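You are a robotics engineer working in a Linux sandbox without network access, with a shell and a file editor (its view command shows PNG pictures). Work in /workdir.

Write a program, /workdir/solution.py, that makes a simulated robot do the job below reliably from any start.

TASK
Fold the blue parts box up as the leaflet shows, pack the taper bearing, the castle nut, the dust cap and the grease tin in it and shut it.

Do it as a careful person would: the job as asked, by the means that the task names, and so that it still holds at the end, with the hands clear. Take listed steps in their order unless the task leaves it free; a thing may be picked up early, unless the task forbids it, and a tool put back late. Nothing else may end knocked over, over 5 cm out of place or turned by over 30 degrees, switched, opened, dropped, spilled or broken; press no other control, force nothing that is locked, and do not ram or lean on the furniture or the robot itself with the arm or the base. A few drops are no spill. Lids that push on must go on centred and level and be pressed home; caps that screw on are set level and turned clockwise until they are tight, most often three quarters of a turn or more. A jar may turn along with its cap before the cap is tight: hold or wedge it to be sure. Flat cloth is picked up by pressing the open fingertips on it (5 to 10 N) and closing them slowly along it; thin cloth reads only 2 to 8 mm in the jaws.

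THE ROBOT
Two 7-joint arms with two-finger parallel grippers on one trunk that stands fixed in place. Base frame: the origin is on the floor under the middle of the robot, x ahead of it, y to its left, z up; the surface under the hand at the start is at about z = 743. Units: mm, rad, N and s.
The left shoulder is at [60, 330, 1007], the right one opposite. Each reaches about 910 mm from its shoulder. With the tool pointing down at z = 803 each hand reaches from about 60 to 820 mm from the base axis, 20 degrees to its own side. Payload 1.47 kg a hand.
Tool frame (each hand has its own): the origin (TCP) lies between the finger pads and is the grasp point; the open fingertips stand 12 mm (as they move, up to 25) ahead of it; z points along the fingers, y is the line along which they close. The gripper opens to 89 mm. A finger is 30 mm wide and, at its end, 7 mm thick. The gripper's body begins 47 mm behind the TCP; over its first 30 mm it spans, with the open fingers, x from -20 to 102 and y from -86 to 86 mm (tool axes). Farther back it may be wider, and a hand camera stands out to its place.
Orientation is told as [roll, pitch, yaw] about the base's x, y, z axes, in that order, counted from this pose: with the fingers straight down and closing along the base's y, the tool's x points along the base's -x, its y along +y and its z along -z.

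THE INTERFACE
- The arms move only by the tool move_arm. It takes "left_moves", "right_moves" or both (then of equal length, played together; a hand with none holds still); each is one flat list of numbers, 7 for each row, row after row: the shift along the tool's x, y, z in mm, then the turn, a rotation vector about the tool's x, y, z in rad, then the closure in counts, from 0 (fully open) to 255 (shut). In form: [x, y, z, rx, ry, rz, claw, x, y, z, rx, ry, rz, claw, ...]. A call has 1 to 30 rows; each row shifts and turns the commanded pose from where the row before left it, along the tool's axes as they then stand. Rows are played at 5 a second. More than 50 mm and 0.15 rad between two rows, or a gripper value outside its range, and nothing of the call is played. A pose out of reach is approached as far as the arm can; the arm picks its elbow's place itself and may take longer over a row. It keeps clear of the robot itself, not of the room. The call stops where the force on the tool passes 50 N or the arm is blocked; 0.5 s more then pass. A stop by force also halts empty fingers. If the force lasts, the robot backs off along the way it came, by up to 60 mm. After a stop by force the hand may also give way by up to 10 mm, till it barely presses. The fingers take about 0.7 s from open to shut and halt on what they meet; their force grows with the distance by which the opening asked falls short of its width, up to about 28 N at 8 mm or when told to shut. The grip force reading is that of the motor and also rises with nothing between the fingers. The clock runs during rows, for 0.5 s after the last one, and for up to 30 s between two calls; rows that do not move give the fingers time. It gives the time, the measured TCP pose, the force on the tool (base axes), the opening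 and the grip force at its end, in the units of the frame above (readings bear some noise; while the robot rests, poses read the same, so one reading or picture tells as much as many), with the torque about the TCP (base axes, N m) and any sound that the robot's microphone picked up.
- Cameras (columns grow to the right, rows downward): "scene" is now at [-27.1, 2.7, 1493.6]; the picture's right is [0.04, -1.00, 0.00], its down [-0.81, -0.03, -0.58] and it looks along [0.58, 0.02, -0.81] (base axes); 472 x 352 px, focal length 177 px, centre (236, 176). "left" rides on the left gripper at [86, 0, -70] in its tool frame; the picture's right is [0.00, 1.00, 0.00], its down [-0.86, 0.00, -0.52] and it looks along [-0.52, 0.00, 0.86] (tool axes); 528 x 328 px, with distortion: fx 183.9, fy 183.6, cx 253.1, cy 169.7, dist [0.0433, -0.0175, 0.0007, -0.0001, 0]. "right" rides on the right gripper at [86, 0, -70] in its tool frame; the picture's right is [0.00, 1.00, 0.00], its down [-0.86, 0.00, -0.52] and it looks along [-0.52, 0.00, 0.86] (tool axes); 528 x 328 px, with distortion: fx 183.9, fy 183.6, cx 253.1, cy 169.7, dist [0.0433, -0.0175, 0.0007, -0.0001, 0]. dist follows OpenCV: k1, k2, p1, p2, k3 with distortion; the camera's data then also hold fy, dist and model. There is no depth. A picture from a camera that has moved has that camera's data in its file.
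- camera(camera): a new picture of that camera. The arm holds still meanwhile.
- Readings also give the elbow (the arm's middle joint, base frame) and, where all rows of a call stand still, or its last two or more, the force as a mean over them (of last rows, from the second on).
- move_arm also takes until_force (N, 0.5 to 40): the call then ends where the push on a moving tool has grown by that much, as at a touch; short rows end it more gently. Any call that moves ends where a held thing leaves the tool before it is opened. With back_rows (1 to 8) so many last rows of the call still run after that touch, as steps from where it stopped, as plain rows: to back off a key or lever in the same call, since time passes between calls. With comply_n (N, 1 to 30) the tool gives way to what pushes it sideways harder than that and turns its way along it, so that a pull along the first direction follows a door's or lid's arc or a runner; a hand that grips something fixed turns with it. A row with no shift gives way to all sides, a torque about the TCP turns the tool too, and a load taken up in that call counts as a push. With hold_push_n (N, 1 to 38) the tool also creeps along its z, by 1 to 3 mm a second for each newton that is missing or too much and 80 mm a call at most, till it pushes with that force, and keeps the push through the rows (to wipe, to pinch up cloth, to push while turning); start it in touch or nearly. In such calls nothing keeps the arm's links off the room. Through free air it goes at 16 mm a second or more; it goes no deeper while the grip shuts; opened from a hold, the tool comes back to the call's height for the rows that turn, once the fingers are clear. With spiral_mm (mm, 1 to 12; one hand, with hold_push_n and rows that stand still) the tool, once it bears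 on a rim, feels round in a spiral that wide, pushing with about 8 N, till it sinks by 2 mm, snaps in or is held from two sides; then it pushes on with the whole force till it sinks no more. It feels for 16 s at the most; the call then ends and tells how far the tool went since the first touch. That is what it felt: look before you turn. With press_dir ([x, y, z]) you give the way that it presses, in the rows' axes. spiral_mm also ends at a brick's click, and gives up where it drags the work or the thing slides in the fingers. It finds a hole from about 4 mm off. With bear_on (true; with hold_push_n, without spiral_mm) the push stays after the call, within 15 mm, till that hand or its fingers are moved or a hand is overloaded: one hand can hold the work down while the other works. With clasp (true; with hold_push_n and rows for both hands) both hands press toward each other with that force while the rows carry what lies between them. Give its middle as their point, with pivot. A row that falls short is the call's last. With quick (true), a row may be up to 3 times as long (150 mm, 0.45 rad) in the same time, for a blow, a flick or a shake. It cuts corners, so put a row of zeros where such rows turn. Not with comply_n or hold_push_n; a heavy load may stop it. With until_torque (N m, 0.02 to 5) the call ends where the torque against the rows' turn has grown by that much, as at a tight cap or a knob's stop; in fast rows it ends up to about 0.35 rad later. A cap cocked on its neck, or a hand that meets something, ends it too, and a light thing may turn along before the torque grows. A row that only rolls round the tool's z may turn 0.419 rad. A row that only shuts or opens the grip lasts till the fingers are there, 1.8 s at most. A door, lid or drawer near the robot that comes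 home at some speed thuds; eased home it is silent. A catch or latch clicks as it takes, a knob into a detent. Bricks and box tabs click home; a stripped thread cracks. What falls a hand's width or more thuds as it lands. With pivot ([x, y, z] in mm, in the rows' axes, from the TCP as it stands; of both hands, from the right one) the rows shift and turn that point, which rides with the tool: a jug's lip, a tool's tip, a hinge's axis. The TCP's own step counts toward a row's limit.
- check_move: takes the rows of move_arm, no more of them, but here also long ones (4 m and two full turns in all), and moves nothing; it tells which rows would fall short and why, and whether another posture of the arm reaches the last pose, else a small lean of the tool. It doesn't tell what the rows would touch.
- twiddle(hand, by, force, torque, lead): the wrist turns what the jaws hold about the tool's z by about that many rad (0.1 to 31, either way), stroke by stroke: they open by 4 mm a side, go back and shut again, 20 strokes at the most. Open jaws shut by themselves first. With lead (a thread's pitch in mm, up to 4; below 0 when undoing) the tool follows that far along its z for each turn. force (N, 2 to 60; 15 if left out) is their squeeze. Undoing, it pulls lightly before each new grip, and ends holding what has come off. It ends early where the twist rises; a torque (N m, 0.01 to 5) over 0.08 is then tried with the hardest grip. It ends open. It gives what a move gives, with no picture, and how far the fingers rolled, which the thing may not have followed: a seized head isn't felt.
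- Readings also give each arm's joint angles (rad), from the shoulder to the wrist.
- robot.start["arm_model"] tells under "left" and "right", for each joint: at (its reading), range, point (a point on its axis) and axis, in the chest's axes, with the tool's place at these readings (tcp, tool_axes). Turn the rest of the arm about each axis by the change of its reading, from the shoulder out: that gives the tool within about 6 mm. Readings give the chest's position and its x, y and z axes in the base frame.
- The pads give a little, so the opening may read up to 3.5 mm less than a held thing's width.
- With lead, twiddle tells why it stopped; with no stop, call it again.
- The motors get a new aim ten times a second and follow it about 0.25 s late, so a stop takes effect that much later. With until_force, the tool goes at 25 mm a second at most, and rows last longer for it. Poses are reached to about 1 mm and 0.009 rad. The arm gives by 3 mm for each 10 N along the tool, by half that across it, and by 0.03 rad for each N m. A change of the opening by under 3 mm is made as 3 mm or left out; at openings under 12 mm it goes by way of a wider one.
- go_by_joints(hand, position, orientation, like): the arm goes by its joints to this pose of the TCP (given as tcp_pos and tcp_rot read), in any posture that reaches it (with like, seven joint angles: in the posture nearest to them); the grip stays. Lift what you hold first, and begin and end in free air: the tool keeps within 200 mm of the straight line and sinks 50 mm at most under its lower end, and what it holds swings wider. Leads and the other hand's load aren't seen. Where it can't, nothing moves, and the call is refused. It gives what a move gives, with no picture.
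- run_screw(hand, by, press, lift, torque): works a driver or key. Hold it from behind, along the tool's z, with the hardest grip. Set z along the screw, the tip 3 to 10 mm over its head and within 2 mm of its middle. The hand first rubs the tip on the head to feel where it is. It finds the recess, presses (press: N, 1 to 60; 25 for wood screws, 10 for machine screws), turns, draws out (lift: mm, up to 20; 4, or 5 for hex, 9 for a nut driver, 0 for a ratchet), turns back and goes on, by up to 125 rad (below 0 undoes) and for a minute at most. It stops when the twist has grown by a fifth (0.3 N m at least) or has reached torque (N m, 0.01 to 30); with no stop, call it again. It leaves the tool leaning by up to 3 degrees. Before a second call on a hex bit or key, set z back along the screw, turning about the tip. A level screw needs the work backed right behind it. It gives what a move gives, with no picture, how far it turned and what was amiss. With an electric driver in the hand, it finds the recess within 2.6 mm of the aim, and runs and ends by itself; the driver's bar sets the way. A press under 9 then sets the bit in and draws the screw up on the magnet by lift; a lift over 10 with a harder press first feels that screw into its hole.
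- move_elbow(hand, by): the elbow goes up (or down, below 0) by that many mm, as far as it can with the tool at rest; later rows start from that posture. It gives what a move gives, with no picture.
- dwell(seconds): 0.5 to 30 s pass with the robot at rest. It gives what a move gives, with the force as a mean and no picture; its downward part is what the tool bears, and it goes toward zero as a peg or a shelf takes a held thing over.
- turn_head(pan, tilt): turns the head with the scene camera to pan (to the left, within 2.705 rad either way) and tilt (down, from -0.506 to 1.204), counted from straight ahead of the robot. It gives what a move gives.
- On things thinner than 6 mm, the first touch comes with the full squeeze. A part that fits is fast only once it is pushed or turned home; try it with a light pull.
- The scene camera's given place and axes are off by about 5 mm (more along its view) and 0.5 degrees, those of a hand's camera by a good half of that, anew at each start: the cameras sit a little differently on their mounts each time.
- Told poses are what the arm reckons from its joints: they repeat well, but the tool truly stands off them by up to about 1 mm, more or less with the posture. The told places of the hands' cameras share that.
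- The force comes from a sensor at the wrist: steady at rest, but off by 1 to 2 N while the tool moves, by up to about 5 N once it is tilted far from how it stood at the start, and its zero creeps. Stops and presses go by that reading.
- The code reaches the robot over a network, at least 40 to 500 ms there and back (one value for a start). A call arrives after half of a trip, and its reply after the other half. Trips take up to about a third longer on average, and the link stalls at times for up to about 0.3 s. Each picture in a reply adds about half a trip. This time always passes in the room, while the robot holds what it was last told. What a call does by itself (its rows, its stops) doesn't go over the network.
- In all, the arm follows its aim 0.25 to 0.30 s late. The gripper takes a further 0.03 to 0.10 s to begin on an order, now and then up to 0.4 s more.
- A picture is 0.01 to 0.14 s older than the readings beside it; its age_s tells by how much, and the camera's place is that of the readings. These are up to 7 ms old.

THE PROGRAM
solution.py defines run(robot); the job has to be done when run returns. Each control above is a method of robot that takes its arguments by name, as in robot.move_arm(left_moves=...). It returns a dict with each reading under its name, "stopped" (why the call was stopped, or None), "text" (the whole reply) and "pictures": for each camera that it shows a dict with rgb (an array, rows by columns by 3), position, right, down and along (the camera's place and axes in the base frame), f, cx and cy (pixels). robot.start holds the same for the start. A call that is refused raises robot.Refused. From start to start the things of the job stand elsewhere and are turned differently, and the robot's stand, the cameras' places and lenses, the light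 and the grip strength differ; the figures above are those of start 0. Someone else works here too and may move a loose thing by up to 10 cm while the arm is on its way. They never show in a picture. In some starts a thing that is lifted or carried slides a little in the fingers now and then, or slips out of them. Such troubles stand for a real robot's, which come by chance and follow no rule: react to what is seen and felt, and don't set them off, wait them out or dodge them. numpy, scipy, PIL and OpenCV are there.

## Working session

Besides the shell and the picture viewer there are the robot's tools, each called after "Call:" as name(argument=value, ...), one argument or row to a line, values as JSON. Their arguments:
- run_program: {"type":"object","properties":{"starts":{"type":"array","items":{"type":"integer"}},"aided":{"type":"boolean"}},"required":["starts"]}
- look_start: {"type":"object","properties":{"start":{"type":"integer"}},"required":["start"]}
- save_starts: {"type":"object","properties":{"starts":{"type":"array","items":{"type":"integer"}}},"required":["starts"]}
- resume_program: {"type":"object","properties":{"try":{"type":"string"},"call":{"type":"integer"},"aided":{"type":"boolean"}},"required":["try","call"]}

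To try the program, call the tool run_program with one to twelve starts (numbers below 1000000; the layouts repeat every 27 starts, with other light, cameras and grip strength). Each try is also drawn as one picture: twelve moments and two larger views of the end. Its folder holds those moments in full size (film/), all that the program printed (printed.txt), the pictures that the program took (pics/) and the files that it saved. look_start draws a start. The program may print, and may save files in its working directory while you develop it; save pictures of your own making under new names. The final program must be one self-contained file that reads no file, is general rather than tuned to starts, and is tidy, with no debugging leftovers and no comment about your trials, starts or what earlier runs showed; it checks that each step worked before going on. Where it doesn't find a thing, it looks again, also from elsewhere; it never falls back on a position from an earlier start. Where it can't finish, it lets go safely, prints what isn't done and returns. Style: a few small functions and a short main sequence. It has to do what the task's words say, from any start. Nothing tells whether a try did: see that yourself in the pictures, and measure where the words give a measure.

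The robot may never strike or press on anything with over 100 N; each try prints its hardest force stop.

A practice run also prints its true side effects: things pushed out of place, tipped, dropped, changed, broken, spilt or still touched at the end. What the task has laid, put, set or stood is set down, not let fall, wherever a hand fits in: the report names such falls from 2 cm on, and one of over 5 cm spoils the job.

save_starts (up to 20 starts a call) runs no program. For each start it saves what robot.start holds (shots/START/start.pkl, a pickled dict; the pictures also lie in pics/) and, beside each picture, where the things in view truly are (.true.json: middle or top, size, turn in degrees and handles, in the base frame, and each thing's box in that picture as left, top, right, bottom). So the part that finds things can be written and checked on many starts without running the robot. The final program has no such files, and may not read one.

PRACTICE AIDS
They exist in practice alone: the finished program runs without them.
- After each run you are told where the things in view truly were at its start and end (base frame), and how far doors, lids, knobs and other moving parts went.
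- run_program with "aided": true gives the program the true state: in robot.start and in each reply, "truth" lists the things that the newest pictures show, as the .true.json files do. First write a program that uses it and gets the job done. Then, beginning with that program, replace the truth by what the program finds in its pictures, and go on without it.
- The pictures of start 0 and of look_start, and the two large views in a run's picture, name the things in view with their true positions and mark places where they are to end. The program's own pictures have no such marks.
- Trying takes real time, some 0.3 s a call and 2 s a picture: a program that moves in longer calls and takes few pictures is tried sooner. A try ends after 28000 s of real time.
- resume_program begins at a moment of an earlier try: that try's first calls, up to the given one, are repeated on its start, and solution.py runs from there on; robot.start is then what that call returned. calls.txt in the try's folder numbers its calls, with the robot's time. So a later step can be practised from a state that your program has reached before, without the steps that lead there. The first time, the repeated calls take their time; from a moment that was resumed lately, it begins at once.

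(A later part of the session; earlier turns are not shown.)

View /workdir/dev/m.png

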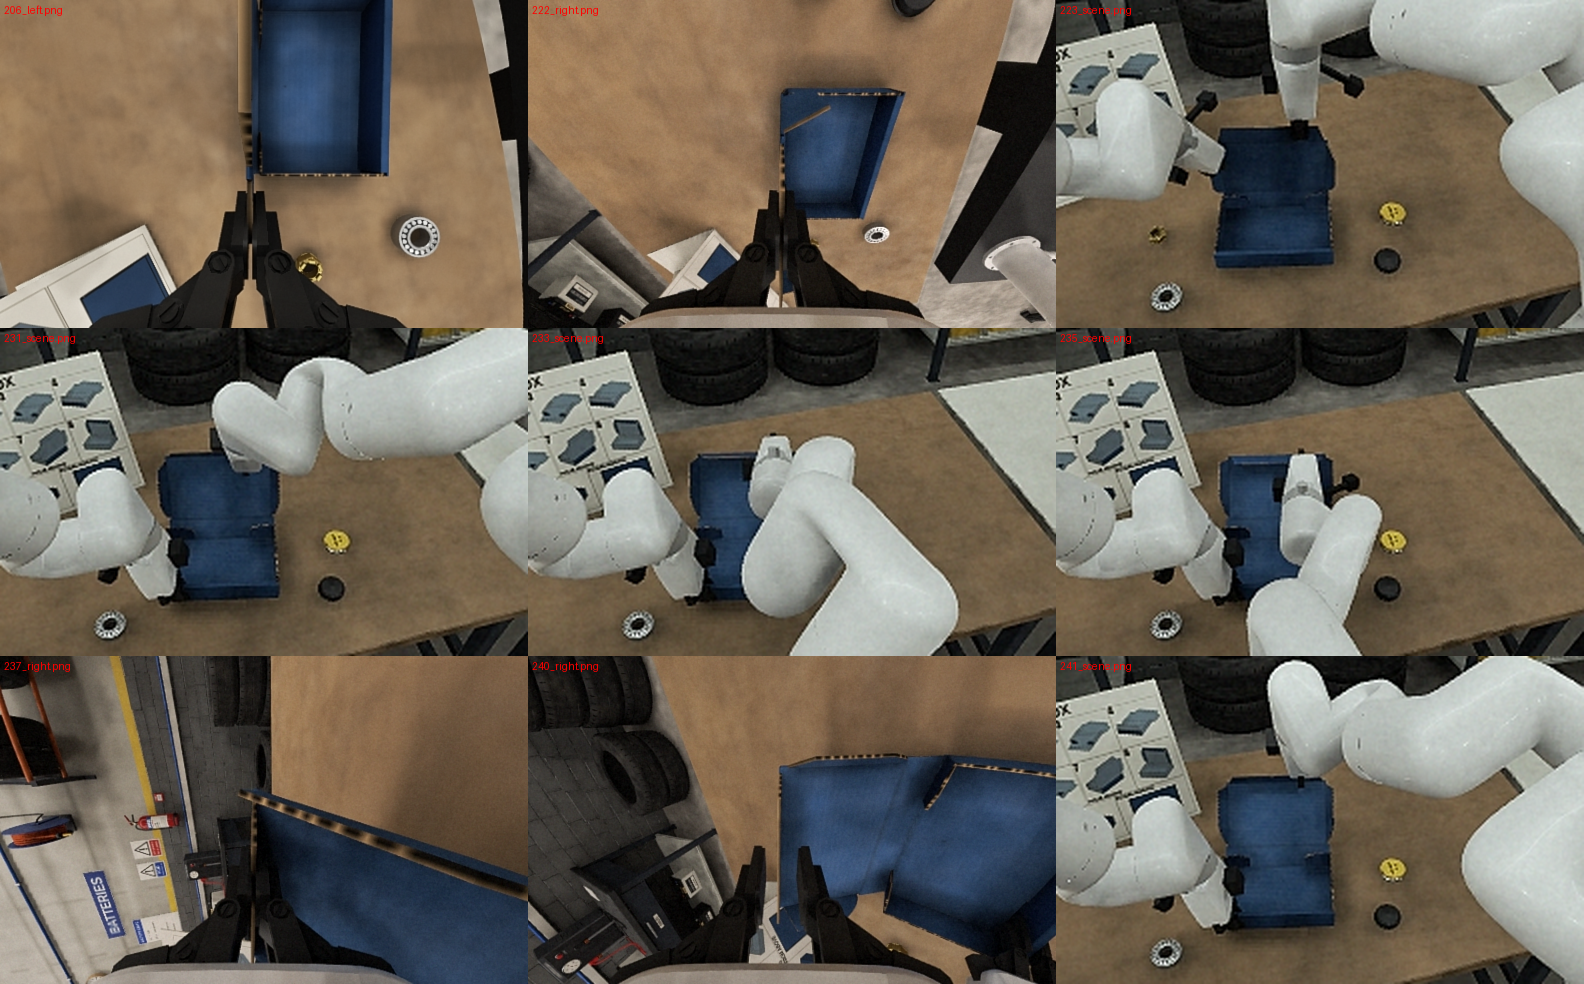

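```bash
cd /workdir; ls; ls dev runs | head -100; cat dev/lib.py; cat dev/tray.py; cat dev/e9.py; cat dev/LL dev/M; tail -3 runs/027_start6/calls.txt
```

```text
dev
pics
runs
shots
solution.py
start0
dev:
L
LL
M
all_scene.png
base0.py
e1.py
e2.py
e3.py
e4.py
e5.py
e6.py
e7.py
e8.py
e9.py
fitc.py
geo.py
grip.png
kin.py
leaf0.png
leaf1.png
lib.py
m.png
o0.png
o1.png
o2.png
omean.png
poses.pkl
s0_left.png
s0_right.png
s0_scene.png
tray.py
vis.py

runs:
003_start0
004_start6
005_start6
006_start6
007_start6
008_start6
009_start6
010_start6
011_start6
012_start6
013_start6
014_start6
015_start6
016_start6
017_start6
018_start6
019_start6
020_start6
021_start6
022_start6
023_start6
024_start6
025_start6
026_start6
027_start6
import numpy as np, pickle, json
from scipy.spatial.transform import Rotation as Rot
np.set_printoptions(precision=1,suppress=True,linewidth=200)
R0=np.diag([-1.,1,-1])
rad=np.radians
def rpy(r,p,y): return Rot.from_euler('xyz',[r,p,y]).as_matrix()@R0
def to_rpy(R): return Rot.from_matrix(R@R0).as_euler('xyz')
def ori(cam,lu=0,lv=0):
    """tool pointing down, camera toward azimuth cam (deg from +u), top leaning toward +u, +v by deg"""
    return Rot.from_rotvec(rad([-lv,lu,0])).as_matrix()@rpy(0,0,rad(cam-180))
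def claw_of(gap): return float(np.clip(255*(1-gap/88.9),0,255))
def tip_len(gap): return float(np.interp(gap,[0,20,40,60,75,89],[24.1,25,23.8,20.8,17,11.8]))
PTS=np.array([[0,0,0],[0,0,0],[0,0,293],[52.5,0,293],[-25,0,635.5],[-25,0,635.5],[-101,0,732.5]])
GIVE=np.array([2,.85,.5,1.3,3.5,.9,1])*1e-6
def jac(h,q):
    sg=1 if h=='left' else -1
    R=np.eye(3); t=np.array([60,330*sg,1007.]); P=[];A=[]
    for i,p in enumerate(PTS):
        a=np.array([0,1.,0]) if i%2 else np.array([0,0,-sg*1.])
        P.append(R@p+t); A.append(R@a); R=R@Rot.from_rotvec(a*q[i]).as_matrix(); t=P[-1]-R@p
    tip=R@[-101,0,882.4]+t
    return np.cross(A,tip-np.array(P)).T
class Bot:
    def give(s,h,F):
        J=s.B.T@jac(h,s.last[h+'_joint angles']); F=np.array(F,float); return J@(GIVE*(J.T@F))+F*[.24,.24,.29]
    def hold(s,h,u,v,R=None,n=36,w=3):
        s.go(h,[u,v,w+7],R,None,15); s.go(h,[u,v,w-8],None,None,1.5,until_force=3)
        d=s.cmd[h][1].T@s.B@s.give(h,[0,0,-1])
        s.move(**{h:[(s.aim(h),)]*7},hold_push_n=n,bear_on=True,press_dir=[float(x) for x in d/np.linalg.norm(d)]); s.show(h,'hold')
    def wait(s,t): s.upd(s.r.dwell(seconds=t))
    def __init__(s,robot):
        s.r=robot; s.last=robot.start; s.cmd={}; s.gap={}; s.T={}
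        if 'left_tcp_pos' not in s.last: s.upd(s.last); s.last=robot.dwell(seconds=0.5)
        s.upd(s.last)
        s.o=np.zeros(3); s.B=np.eye(3)
        for h in('left','right'):
            s.cmd[h]=s.pose(h); s.gap[h]=s.last[h+'_opening'] if s.last[h+'_opening']>4 else 0
    def upd(s,r):
        if 'left_tcp_pos' in r: s.last=r
        s.fresh=[]
        for t in r.get('truth') or []:
            n=t['name'].replace('blue parts box','').strip(); s.T[n]=t; s.fresh.append(n)
        for l in r['text'].split('\n'):
            if not l.startswith(('left_','right_','time','chest','head','taken','left joints allow','right joints allow','truth','stops so far')): 'changed by as much' in l or print('   >>',l[:300])
        return r
    def frame(s):
        T=s.T; a=rad(T['']['yaw'])
        if 'left side' in s.fresh and 'right side' in s.fresh:
            d=np.array(T['right side']['pivot'])-T['left side']['pivot']; a=(np.arctan2(d[1],d[0])+a)/2
        s.B=Rot.from_rotvec([0,0,a]).as_matrix(); s.o=np.r_[T['']['centre'][:2],s.o[2] or T['']['foot_top_z'][0]]
    def angles(s,tag=''): print('  ANG',tag,s.ang())
    def ang(s):
        ab=lambda n:''.join(w[0] for w in n.split()).upper() if ' ' in n else n
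        return (' '.join(f"{ab(n)}={s.T[n]['now']:.1f}" for n in sorted(s.fresh) if 'now' in s.T[n] and abs(s.T[n]['now'])>0.3)+f" box {s.B.T@(s.T['']['centre']-s.o)} {s.T['']['yaw']:.0f} {s.T['']['tilt']}")
    def pose(s,h): return np.array(s.last[h+'_tcp_pos'],float), rpy(*s.last[h+'_tcp_rot'])
    def tip(s,h):
        p,R=s.pose(h); return s.B.T@(p+R[:,2]*tip_len(s.last[h+'_opening'])-s.o)
    def force(s,h): return s.B.T@np.array(s.last[h+'_ft_force'])
    def show(s,h,tag=''):
        print(f"{tag} t={s.last['time']} {h} tip",s.tip(h),'F',s.force(h),'gap',s.last[h+'_opening'],s.ang())
    def rows(s,h,wps):
        rows=[]; p0,Ra=s.cmd[h]; g0=s.gap[h]
        for w in wps:
            t,R,g,step=(list(w)+[None]*3)[:4]
            R=Ra if R is None else s.B@R; g=g0 if g is None else g; step=step or 40
            t=s.o+s.B@np.array(t,float); t0=p0+Ra[:,2]*tip_len(g0)
            rv=Rot.from_matrix(Ra.T@R).as_rotvec()
            n=max(1,int(np.ceil(max(np.linalg.norm(t-t0)/step,np.linalg.norm(rv)/0.14)-1e-6)))
            Rs=Ra
            for i in range(1,n+1):
                Ri=Rs@Rot.from_rotvec(rv*i/n).as_matrix(); gi=g0+(g-g0)*i/n
                pi=t0+(t-t0)*i/n-Ri[:,2]*tip_len(gi)
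                rows.append(list(Ra.T@(pi-p0))+list(rv/n)+[claw_of(gi)]); p0,Ra=pi,Ri
            g0=g
        s.cmd[h]=(p0,Ra); s.gap[h]=g0
        return rows
    def aim(s,h):
        p,R=s.cmd[h]; return s.B.T@(p+R[:,2]*tip_len(s.gap[h])-s.o)
    def unhold(s,h,w=70):
        s.cmd[h]=(s.pose(h)[0]-s.B@s.give(h,s.force(h)),s.cmd[h][1])
        s.go(h,s.tip(h)+[0,0,6],None,None,8); e=s.tip(h)-s.aim(h)
        if np.linalg.norm(e)>2.5: print('   unhold err',e)
        s.cmd[h]=s.pose(h); s.go(h,np.r_[s.tip(h)[:2],w])
    def move(s,left=None,right=None,**kw):
        start=dict(s.cmd)
        rs={h:s.rows(h,w) for h,w in(('left',left),('right',right)) if w}
        n=max(map(len,rs.values()))
        for h,r in rs.items(): r+=[[0]*6+[r[-1][6]]]*(n-len(r))
        for i in range(0,n,30):
            s.upd(s.r.move_arm(**{h+'_moves':[float(x) for q in r[i:i+30] for x in q] for h,r in rs.items()},**kw))
            if s.last['stopped']:
                if 'passed its limit' in s.last['stopped']:
                    for h in rs: s.show(h,'HARD')
                    s.pic('left'); s.pic('right'); raise RuntimeError('hard stop')
                for h in rs: s.cmd[h]=(s.pose(h)[0],s.cmd[h][1] if np.allclose(s.cmd[h][1],start[h][1]) else s.pose(h)[1])
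                break
        if not s.last['stopped'] and 'hold_push_n' not in kw:
            for h in rs:
                e=s.pose(h)[0]-s.cmd[h][0]
                if np.linalg.norm(s.force(h))<1.5:
                    if np.linalg.norm(e)>4: print('   off aim',h,s.B.T@e)
                    s.cmd[h]=(s.cmd[h][0]+0.3*e,Rot.from_rotvec(0.3*Rot.from_matrix(s.pose(h)[1]@s.cmd[h][1].T).as_rotvec()).as_matrix()@s.cmd[h][1])
        return s.last
    def go(s,h,*w,**kw): return s.move(**{h:[w]},**kw)
    def jump(s,h,t,R,like=None):
        R=s.B@R; p=s.o+s.B@np.array(t,float)-R[:,2]*tip_len(s.gap[h])
        sg=1 if h=='left' else -1
        if like is None:
            az=np.arctan2(p[1]-330*sg,p[0]-60); yaw=np.arctan2(-R[1,0],-R[0,0])
            like=[-sg*az,0,0,1.7,0,1.2,float(np.clip((sg*(yaw-az))%(2*np.pi)-np.pi,-3,3))]
        s.upd(s.r.go_by_joints(hand=h,position=[float(x) for x in p],orientation=[float(x) for x in to_rpy(R)],like=[float(x) for x in like]))
        s.cmd[h]=(p,R)
    def pic(s,c):
        return s.upd(s.r.camera(camera=c))['pictures'][c]

import builtins
_log=open('log.txt','w')
def print(*a): builtins.print(*a,file=_log,flush=True)
_dat=open('dat.pkl','wb')
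HAND={1:'right',-1:'left'}
W=np.array([0,0,1.]); U=np.array([1.,0,0]); V=np.array([0,1.,0])
def cs(a): return np.cos(rad(a)),np.sin(rad(a))
def pry(b,h,hinge,out,L,cam,top=54,push=14,bend=4.5):
    R=ori(cam,5*out[0],5*out[1]); hinge=np.array(hinge,float)
    p=hinge+out*(L+6-30)
    b.frame(); b.move(**{h:[(p+W*40,R,60),(p+W*10,None,None,12)]})
    b.go(h,p-W*6,None,None,1.5,until_force=3); z=b.tip(h)[2]; b.show(h,'table')
    b.go(h,p-out*18+W*(z-0.5),None,None,1,until_force=6); b.show(h,'edge')
    e=b.tip(h); e[2]=z
    b.move(**{h:[(e-W*1.5,),(e+b.give(h,-out*push)*[1,1,0]-W*1.5,None,None,2)]}); b.show(h,'pushed')
    def P(a,push,bend):
        c,s=cs(a); r=out*c+W*s; t=W*c-out*s; g=b.give(h,-r*push+t*bend)
        return e+L*(r-out)+g*[1,1,min(1,a/12)]
    for a0,a1 in ((0,30),(33,54),(57,top)):
        if a1>a0: b.move(**{h:[(P(a,push,bend*min(1,a/20)),) for a in np.arange(a0,a1+1,3)]}); b.show(h,'pried')
    b.move(**{h:[(P(top,push,bend)+out*12,None,None,3),(P(top,push,bend)+out*45,None,None,8)]}); b.show(h,'let go')
def side(b,s,v=0,top=156):
    h=HAND[s]; out=U*s; hinge=np.array([106.5*s,v,0])
    pry(b,h,hinge,out,43.2,90); b.frame()
    b.move(**{h:[(hinge+out*62+W*45,ori(90),0),(hinge+out*62+W*45,),(hinge+out*62+W*45,),(hinge+out*56+W*3,None,None,10)]})
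    def P(a):
        c,n=cs(a)
        if a<=90: return hinge+out*(9+43.2*c+1.5*n)+W*max(2.5,1.5+43.2*n-14-5*c)
        return hinge+out*(7+33*c+1.5*n)+W*(33*n-1.5*c+1.5)+b.give(h,(W*c-out*n)*np.interp(a,[135,147],[4,22]))
    b.move(**{h:[(P(a),) for a in np.linspace(15,135,21)]}); b.show(h,'side 135')
    b.move(**{h:[(P(a),) for a in np.linspace(137,top,10)]}); b.show(h,'side top'); b.wait(5); b.show(h,'side over')
    b.move(**{h:[(P(a),) for a in np.linspace(top,75,12)]+[(P(75)+W*35,)]}); b.show(h,'side free')
def ear(b,s,f,top=150):
    h=HAND[s]; hinge=np.array([106.5*s,68.1*f,0])
    def P(a):
        c,n=cs(a); e=V*f*c-U*s*n; m=U*s*c+V*f*n
        corner=np.array([12*np.clip(m[0]*3,-1,1),15*np.clip(m[1]*3,-1,1),0])
        return hinge+e*(36+corner@e)+m*(12*abs(m[0])+15*abs(m[1])+1.5)+W*np.interp(a,[-10,30],[22,8])
    b.frame(); b.move(**{h:[(P(-55)+W*40,ori(90),0),(P(-55),None,None,10)]})
    for a0,a1 in((-45,50),(60,100),(110,top)):
        b.move(**{h:[(P(a),) for a in np.linspace(a0,a1,7)]}); b.show(h,f'ear {a1}')
    b.wait(5)
    b.move(**{h:[(P(a),) for a in np.linspace(top,70,8)]+[(P(70)+W*55,)]}); b.show(h,'ear free')
def front(b,h='right',cam=0,u=25):
    R=ori(cam,8,0)
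    pry(b,h,[u,-117,0],-V,46,cam,top=75,push=13,bend=6); b.frame()
    def L(v,w,g=0,step=6): return (np.array([u,v-g/2,w],float),R,g,step)
    b.move(**{h:[L(-180,60)]*3+[L(-180,5,0,12)]})
    def arc(c,r,a,dv,dw): return c[0]-r*cs(a)[0]+dv,c[1]+r*cs(a)[1]+dw
    b.move(**{h:[L(*arc((-71.5,1.5),80,a,-12,-22)) for a in np.linspace(18,65,12)]}); b.show(h,'f2')
    b.move(**{h:[L(*arc((-71.5,1.5),68,a,-10,-5)) for a in np.linspace(65,90,6)]}); b.show(h,'f3')
    b.move(**{h:[L(*arc((-71.5,1.5),66,a,-8,0)) for a in np.linspace(95,110,6)]}); b.show(h,'f4'); b.pic(h)
def roll(b,h='right',cam=0,u=25):
    def P(a,r=31):
        c,s=cs(a); return np.array([u,-67+r*c+2*s+7*np.clip(a/10,-1,1),46-r*s+2*c+2])
    for a in (-20,-10,0,10,20,30,40,50,60,70,80,90):
        b.go(h,P(a),None,None,2); b.show(h,f'roll {a}')
        if a in (0,30,60,90): b.pic(h)
def lock(b,h='right',cam=0,u=20):
    def O(v,w,gap,lean,step=4):
        c,s=cs(lean); return (np.array([u,v+gap/2*c,w+gap/2*s]),ori(cam,0,-lean),gap,step)
    b.frame()
    b.move(**{h:[O(-115,60,86,25,30),O(-115,60,86,25),O(-112,22,86,25,10)]}); b.show(h,'l0')
    b.move(**{h:[O(-90,31,86,25),O(-72,35,86,25)]}); b.show(h,'l1')
    b.move(**{h:[O(-72,35+k*.01,g,25) for k,g in enumerate((78,70,62,54,46,40))]}); b.show(h,'l2'); b.pic(h)
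    for a in ((-74,36,40,10),(-75,32,40,0),(-75,22,36,0),(-75,14,32,0),(-75,8,28,0),(-75,6,24,0),(-74,6,18,0),(-74,6,12,0),(-68,6,0,0),(-68,9,0,0),(-68,12,0,0),(-68,15,0,0),(-68,6,0,0)):
        b.move(**{h:[O(*a)]}); b.show(h,f'l {a}'); print(b.last[h+'_grip_force'])
    b.pic(h)
    b.move(**{h:[O(-88,6,40,0),O(-88,6,40,0),O(-88,80,40,0,15)]}); b.show(h); b.pic(h)
OUT={1:0,-1:180}
def take_wall(b,s,u=62,lean=0):
    h=HAND[s]; b.frame(); p=np.array([u*s,-68.1,0]); R=ori(OUT[s],lean*s,0)
    b.move(**{h:[(p+W*75,R,40),(p+W*12,None,None,12)]}); b.go(h,p+W*12,None,0); b.go(h,p+W*10); b.show(h,'wall')
def leave_wall(b,s):
    h=HAND[s]; p=b.tip(h); b.move(**{h:[(p,None,40)]*3+[(p+W*70,None,None,20),(p+W*110+U*s*90,)]})
def rot(axis,a): return Rot.from_rotvec(np.array(axis,float)*rad(a)).as_matrix()
def swing(p,R,c,axis,angles):
    c=np.array(c,float); return [(c+rot(axis,a)@(p-c),rot(axis,a)@R) for a in angles]
BACK=np.array([0,71.5,1.5])
def lidpt(u,r,a): return BACK+U*u+r*(V*cs(a)[0]+W*cs(a)[1])
def raise_lid(b,s=1):
    h,o=HAND[s],HAND[-s]; b.frame(); p=b.aim(o); Ro=b.B.T@b.cmd[o][1]; c=[0,-73,0]
    R=ori(OUT[-s],35*s,0)
    b.move(**{o:swing(p,Ro,c,U,np.linspace(0,17,10)),h:[([185*s,135,90],R,88)]}); b.show(o,'tilted')
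    b.move(**{h:[([170*s,135,36],None,None,12),([130*s,135,36],None,None,6)]}); b.show(h,'under'); b.pic(h)
    Q=lambda a:lidpt(130*s,125,a)-W*40*cs(a)[0]-V*43
    p0=b.aim(h)
    b.move(**{o:swing(p,Ro,c,U,np.linspace(17,-1,12)),h:[(p0+(Q(45)-p0)*k,) for k in np.linspace(0,1,12)]}); b.show(h,'down'); b.show(o)
    b.move(**{h:[(Q(a),) for a in np.linspace(45,100,14)]}); b.show(h,'up'); b.wait(3)
def take_wing(b,s):
    h=HAND[s]; R=ori(OUT[-s],30*s,0); p=lidpt(124*s,130,89); g0=b.gap[h]
    b.move(**{h:[(p-V*g*.47,R,g) for g in (g0*.85,g0*.7,g0*.5,g0*.3,g0*.15,0,0,0)]}); b.show(h,'pinch')
def fold_wing(b,s,top=118):
    h=HAND[s]; R=ori(OUT[-s],30*s,0); p=lidpt(124*s,130,89)
    c=lidpt(102*s,0,89); ax=-s*(lidpt(0,1,89)-BACK)
    b.move(**{h:swing(p,R,c,ax,np.linspace(0,top,18))}); b.wait(5); b.show(h,'top')
    b.move(**{h:swing(p,R,c,ax,np.linspace(top,68,8))}); b.show(h,'back')
def reach_in(b,h,p,R,gap=50):
    b.move(**{h:[(p-R[:,2]*70,R,gap),(p,None,None,12)]}); b.go(h,p,None,0); b.show(h,'took')
def draw_out(b,h,gap=22):
    q=b.aim(h); z=b.B.T@b.cmd[h][1][:,2]
    b.move(**{h:[(q,None,gap)]*4+[(q-z*60,None,None,12)]})
def flaps(b):
    take_wing(b,1); fold_wing(b,1)
    leave_wall(b,-1); b.jump('left',[-170,60,210],ori(0,-30,0)); reach_in(b,'left',lidpt(-124,130,89),ori(0,-30,0)); b.pic('left')
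    draw_out(b,'right'); b.go('right',[170,0,200]); b.jump('right',[120,-68,150],ori(0)); take_wall(b,1)
    fold_wing(b,-1)
    leave_wall(b,1); b.go('right',[120,-20,260]); p=lidpt(55,188,89); R=ori(0,0,1); reach_in(b,'right',p,R); b.pic('right'); b.pic('scene')
    draw_out(b,'left'); b.go('left',[-170,0,200]); b.jump('left',[-130,-68,150],ori(180,-15,0)); take_wall(b,-1,70,15)
    def T(a,t):
        q,S=swing(p,R,lidpt(0,176.1,89),U,[t])[0]
        return swing(q,S,BACK,U,[a-89])[0]
    for k0,k1 in ((0,.5),(.5,.8),(.8,1)):
        b.move(right=[T(89-54*k,132*k) for k in np.linspace(k0,k1,9)]); b.pic('scene'); b.show('right','tuck')
    b.wait(5); b.pic('right')
    b.move(right=[T(35+7*k,132-55*k) for k in np.linspace(0,1,9)]); draw_out(b,'right'); b.pic('right'); b.pic('scene'); b.show('right','free')
def run(robot):
    b=Bot(robot); b.frame(); b.gap['left']=0
    raise_lid(b); flaps(b)
#!/bin/bash
/workdir/dev/L | cut -c1-260 | sed -E 's/ (LFE|RFE|LS|RS|FW|IW|WT)=[-0-9.]+//g'
#!/usr/bin/env python3
# montage of the last run's pictures: M [count] [scale] [run]
import sys,glob
from PIL import Image,ImageDraw
n=int(sys.argv[1]) if len(sys.argv)>1 else 6; sc=float(sys.argv[2]) if len(sys.argv)>2 else 1.4
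d=glob.glob(f'/workdir/runs/{sys.argv[3]}*')[0] if len(sys.argv)>3 else sorted(glob.glob('/workdir/runs/*'))[-1]
fs=sorted(glob.glob(d+'/pics/*.png'))[-n:]
w,h=int(528*sc),int(328*sc); c=max(1,min(len(fs),int(1650/w)))
M=Image.new('RGB',(c*w,-(-len(fs)//c)*h))
for k,f in enumerate(fs):
    i=Image.open(f)
    if 'scene' in f: i=i.crop((104,90,368,254))
    i=i.resize((w,h),Image.LANCZOS); ImageDraw.Draw(i).text((4,4),f.split('/')[-1],fill='red'); M.paste(i,(k%c*w,k//c*h))
M.save('/workdir/dev/m.png')
194 399.5 s move_arm
195 399.5 s camera
196 399.6 s camera
```

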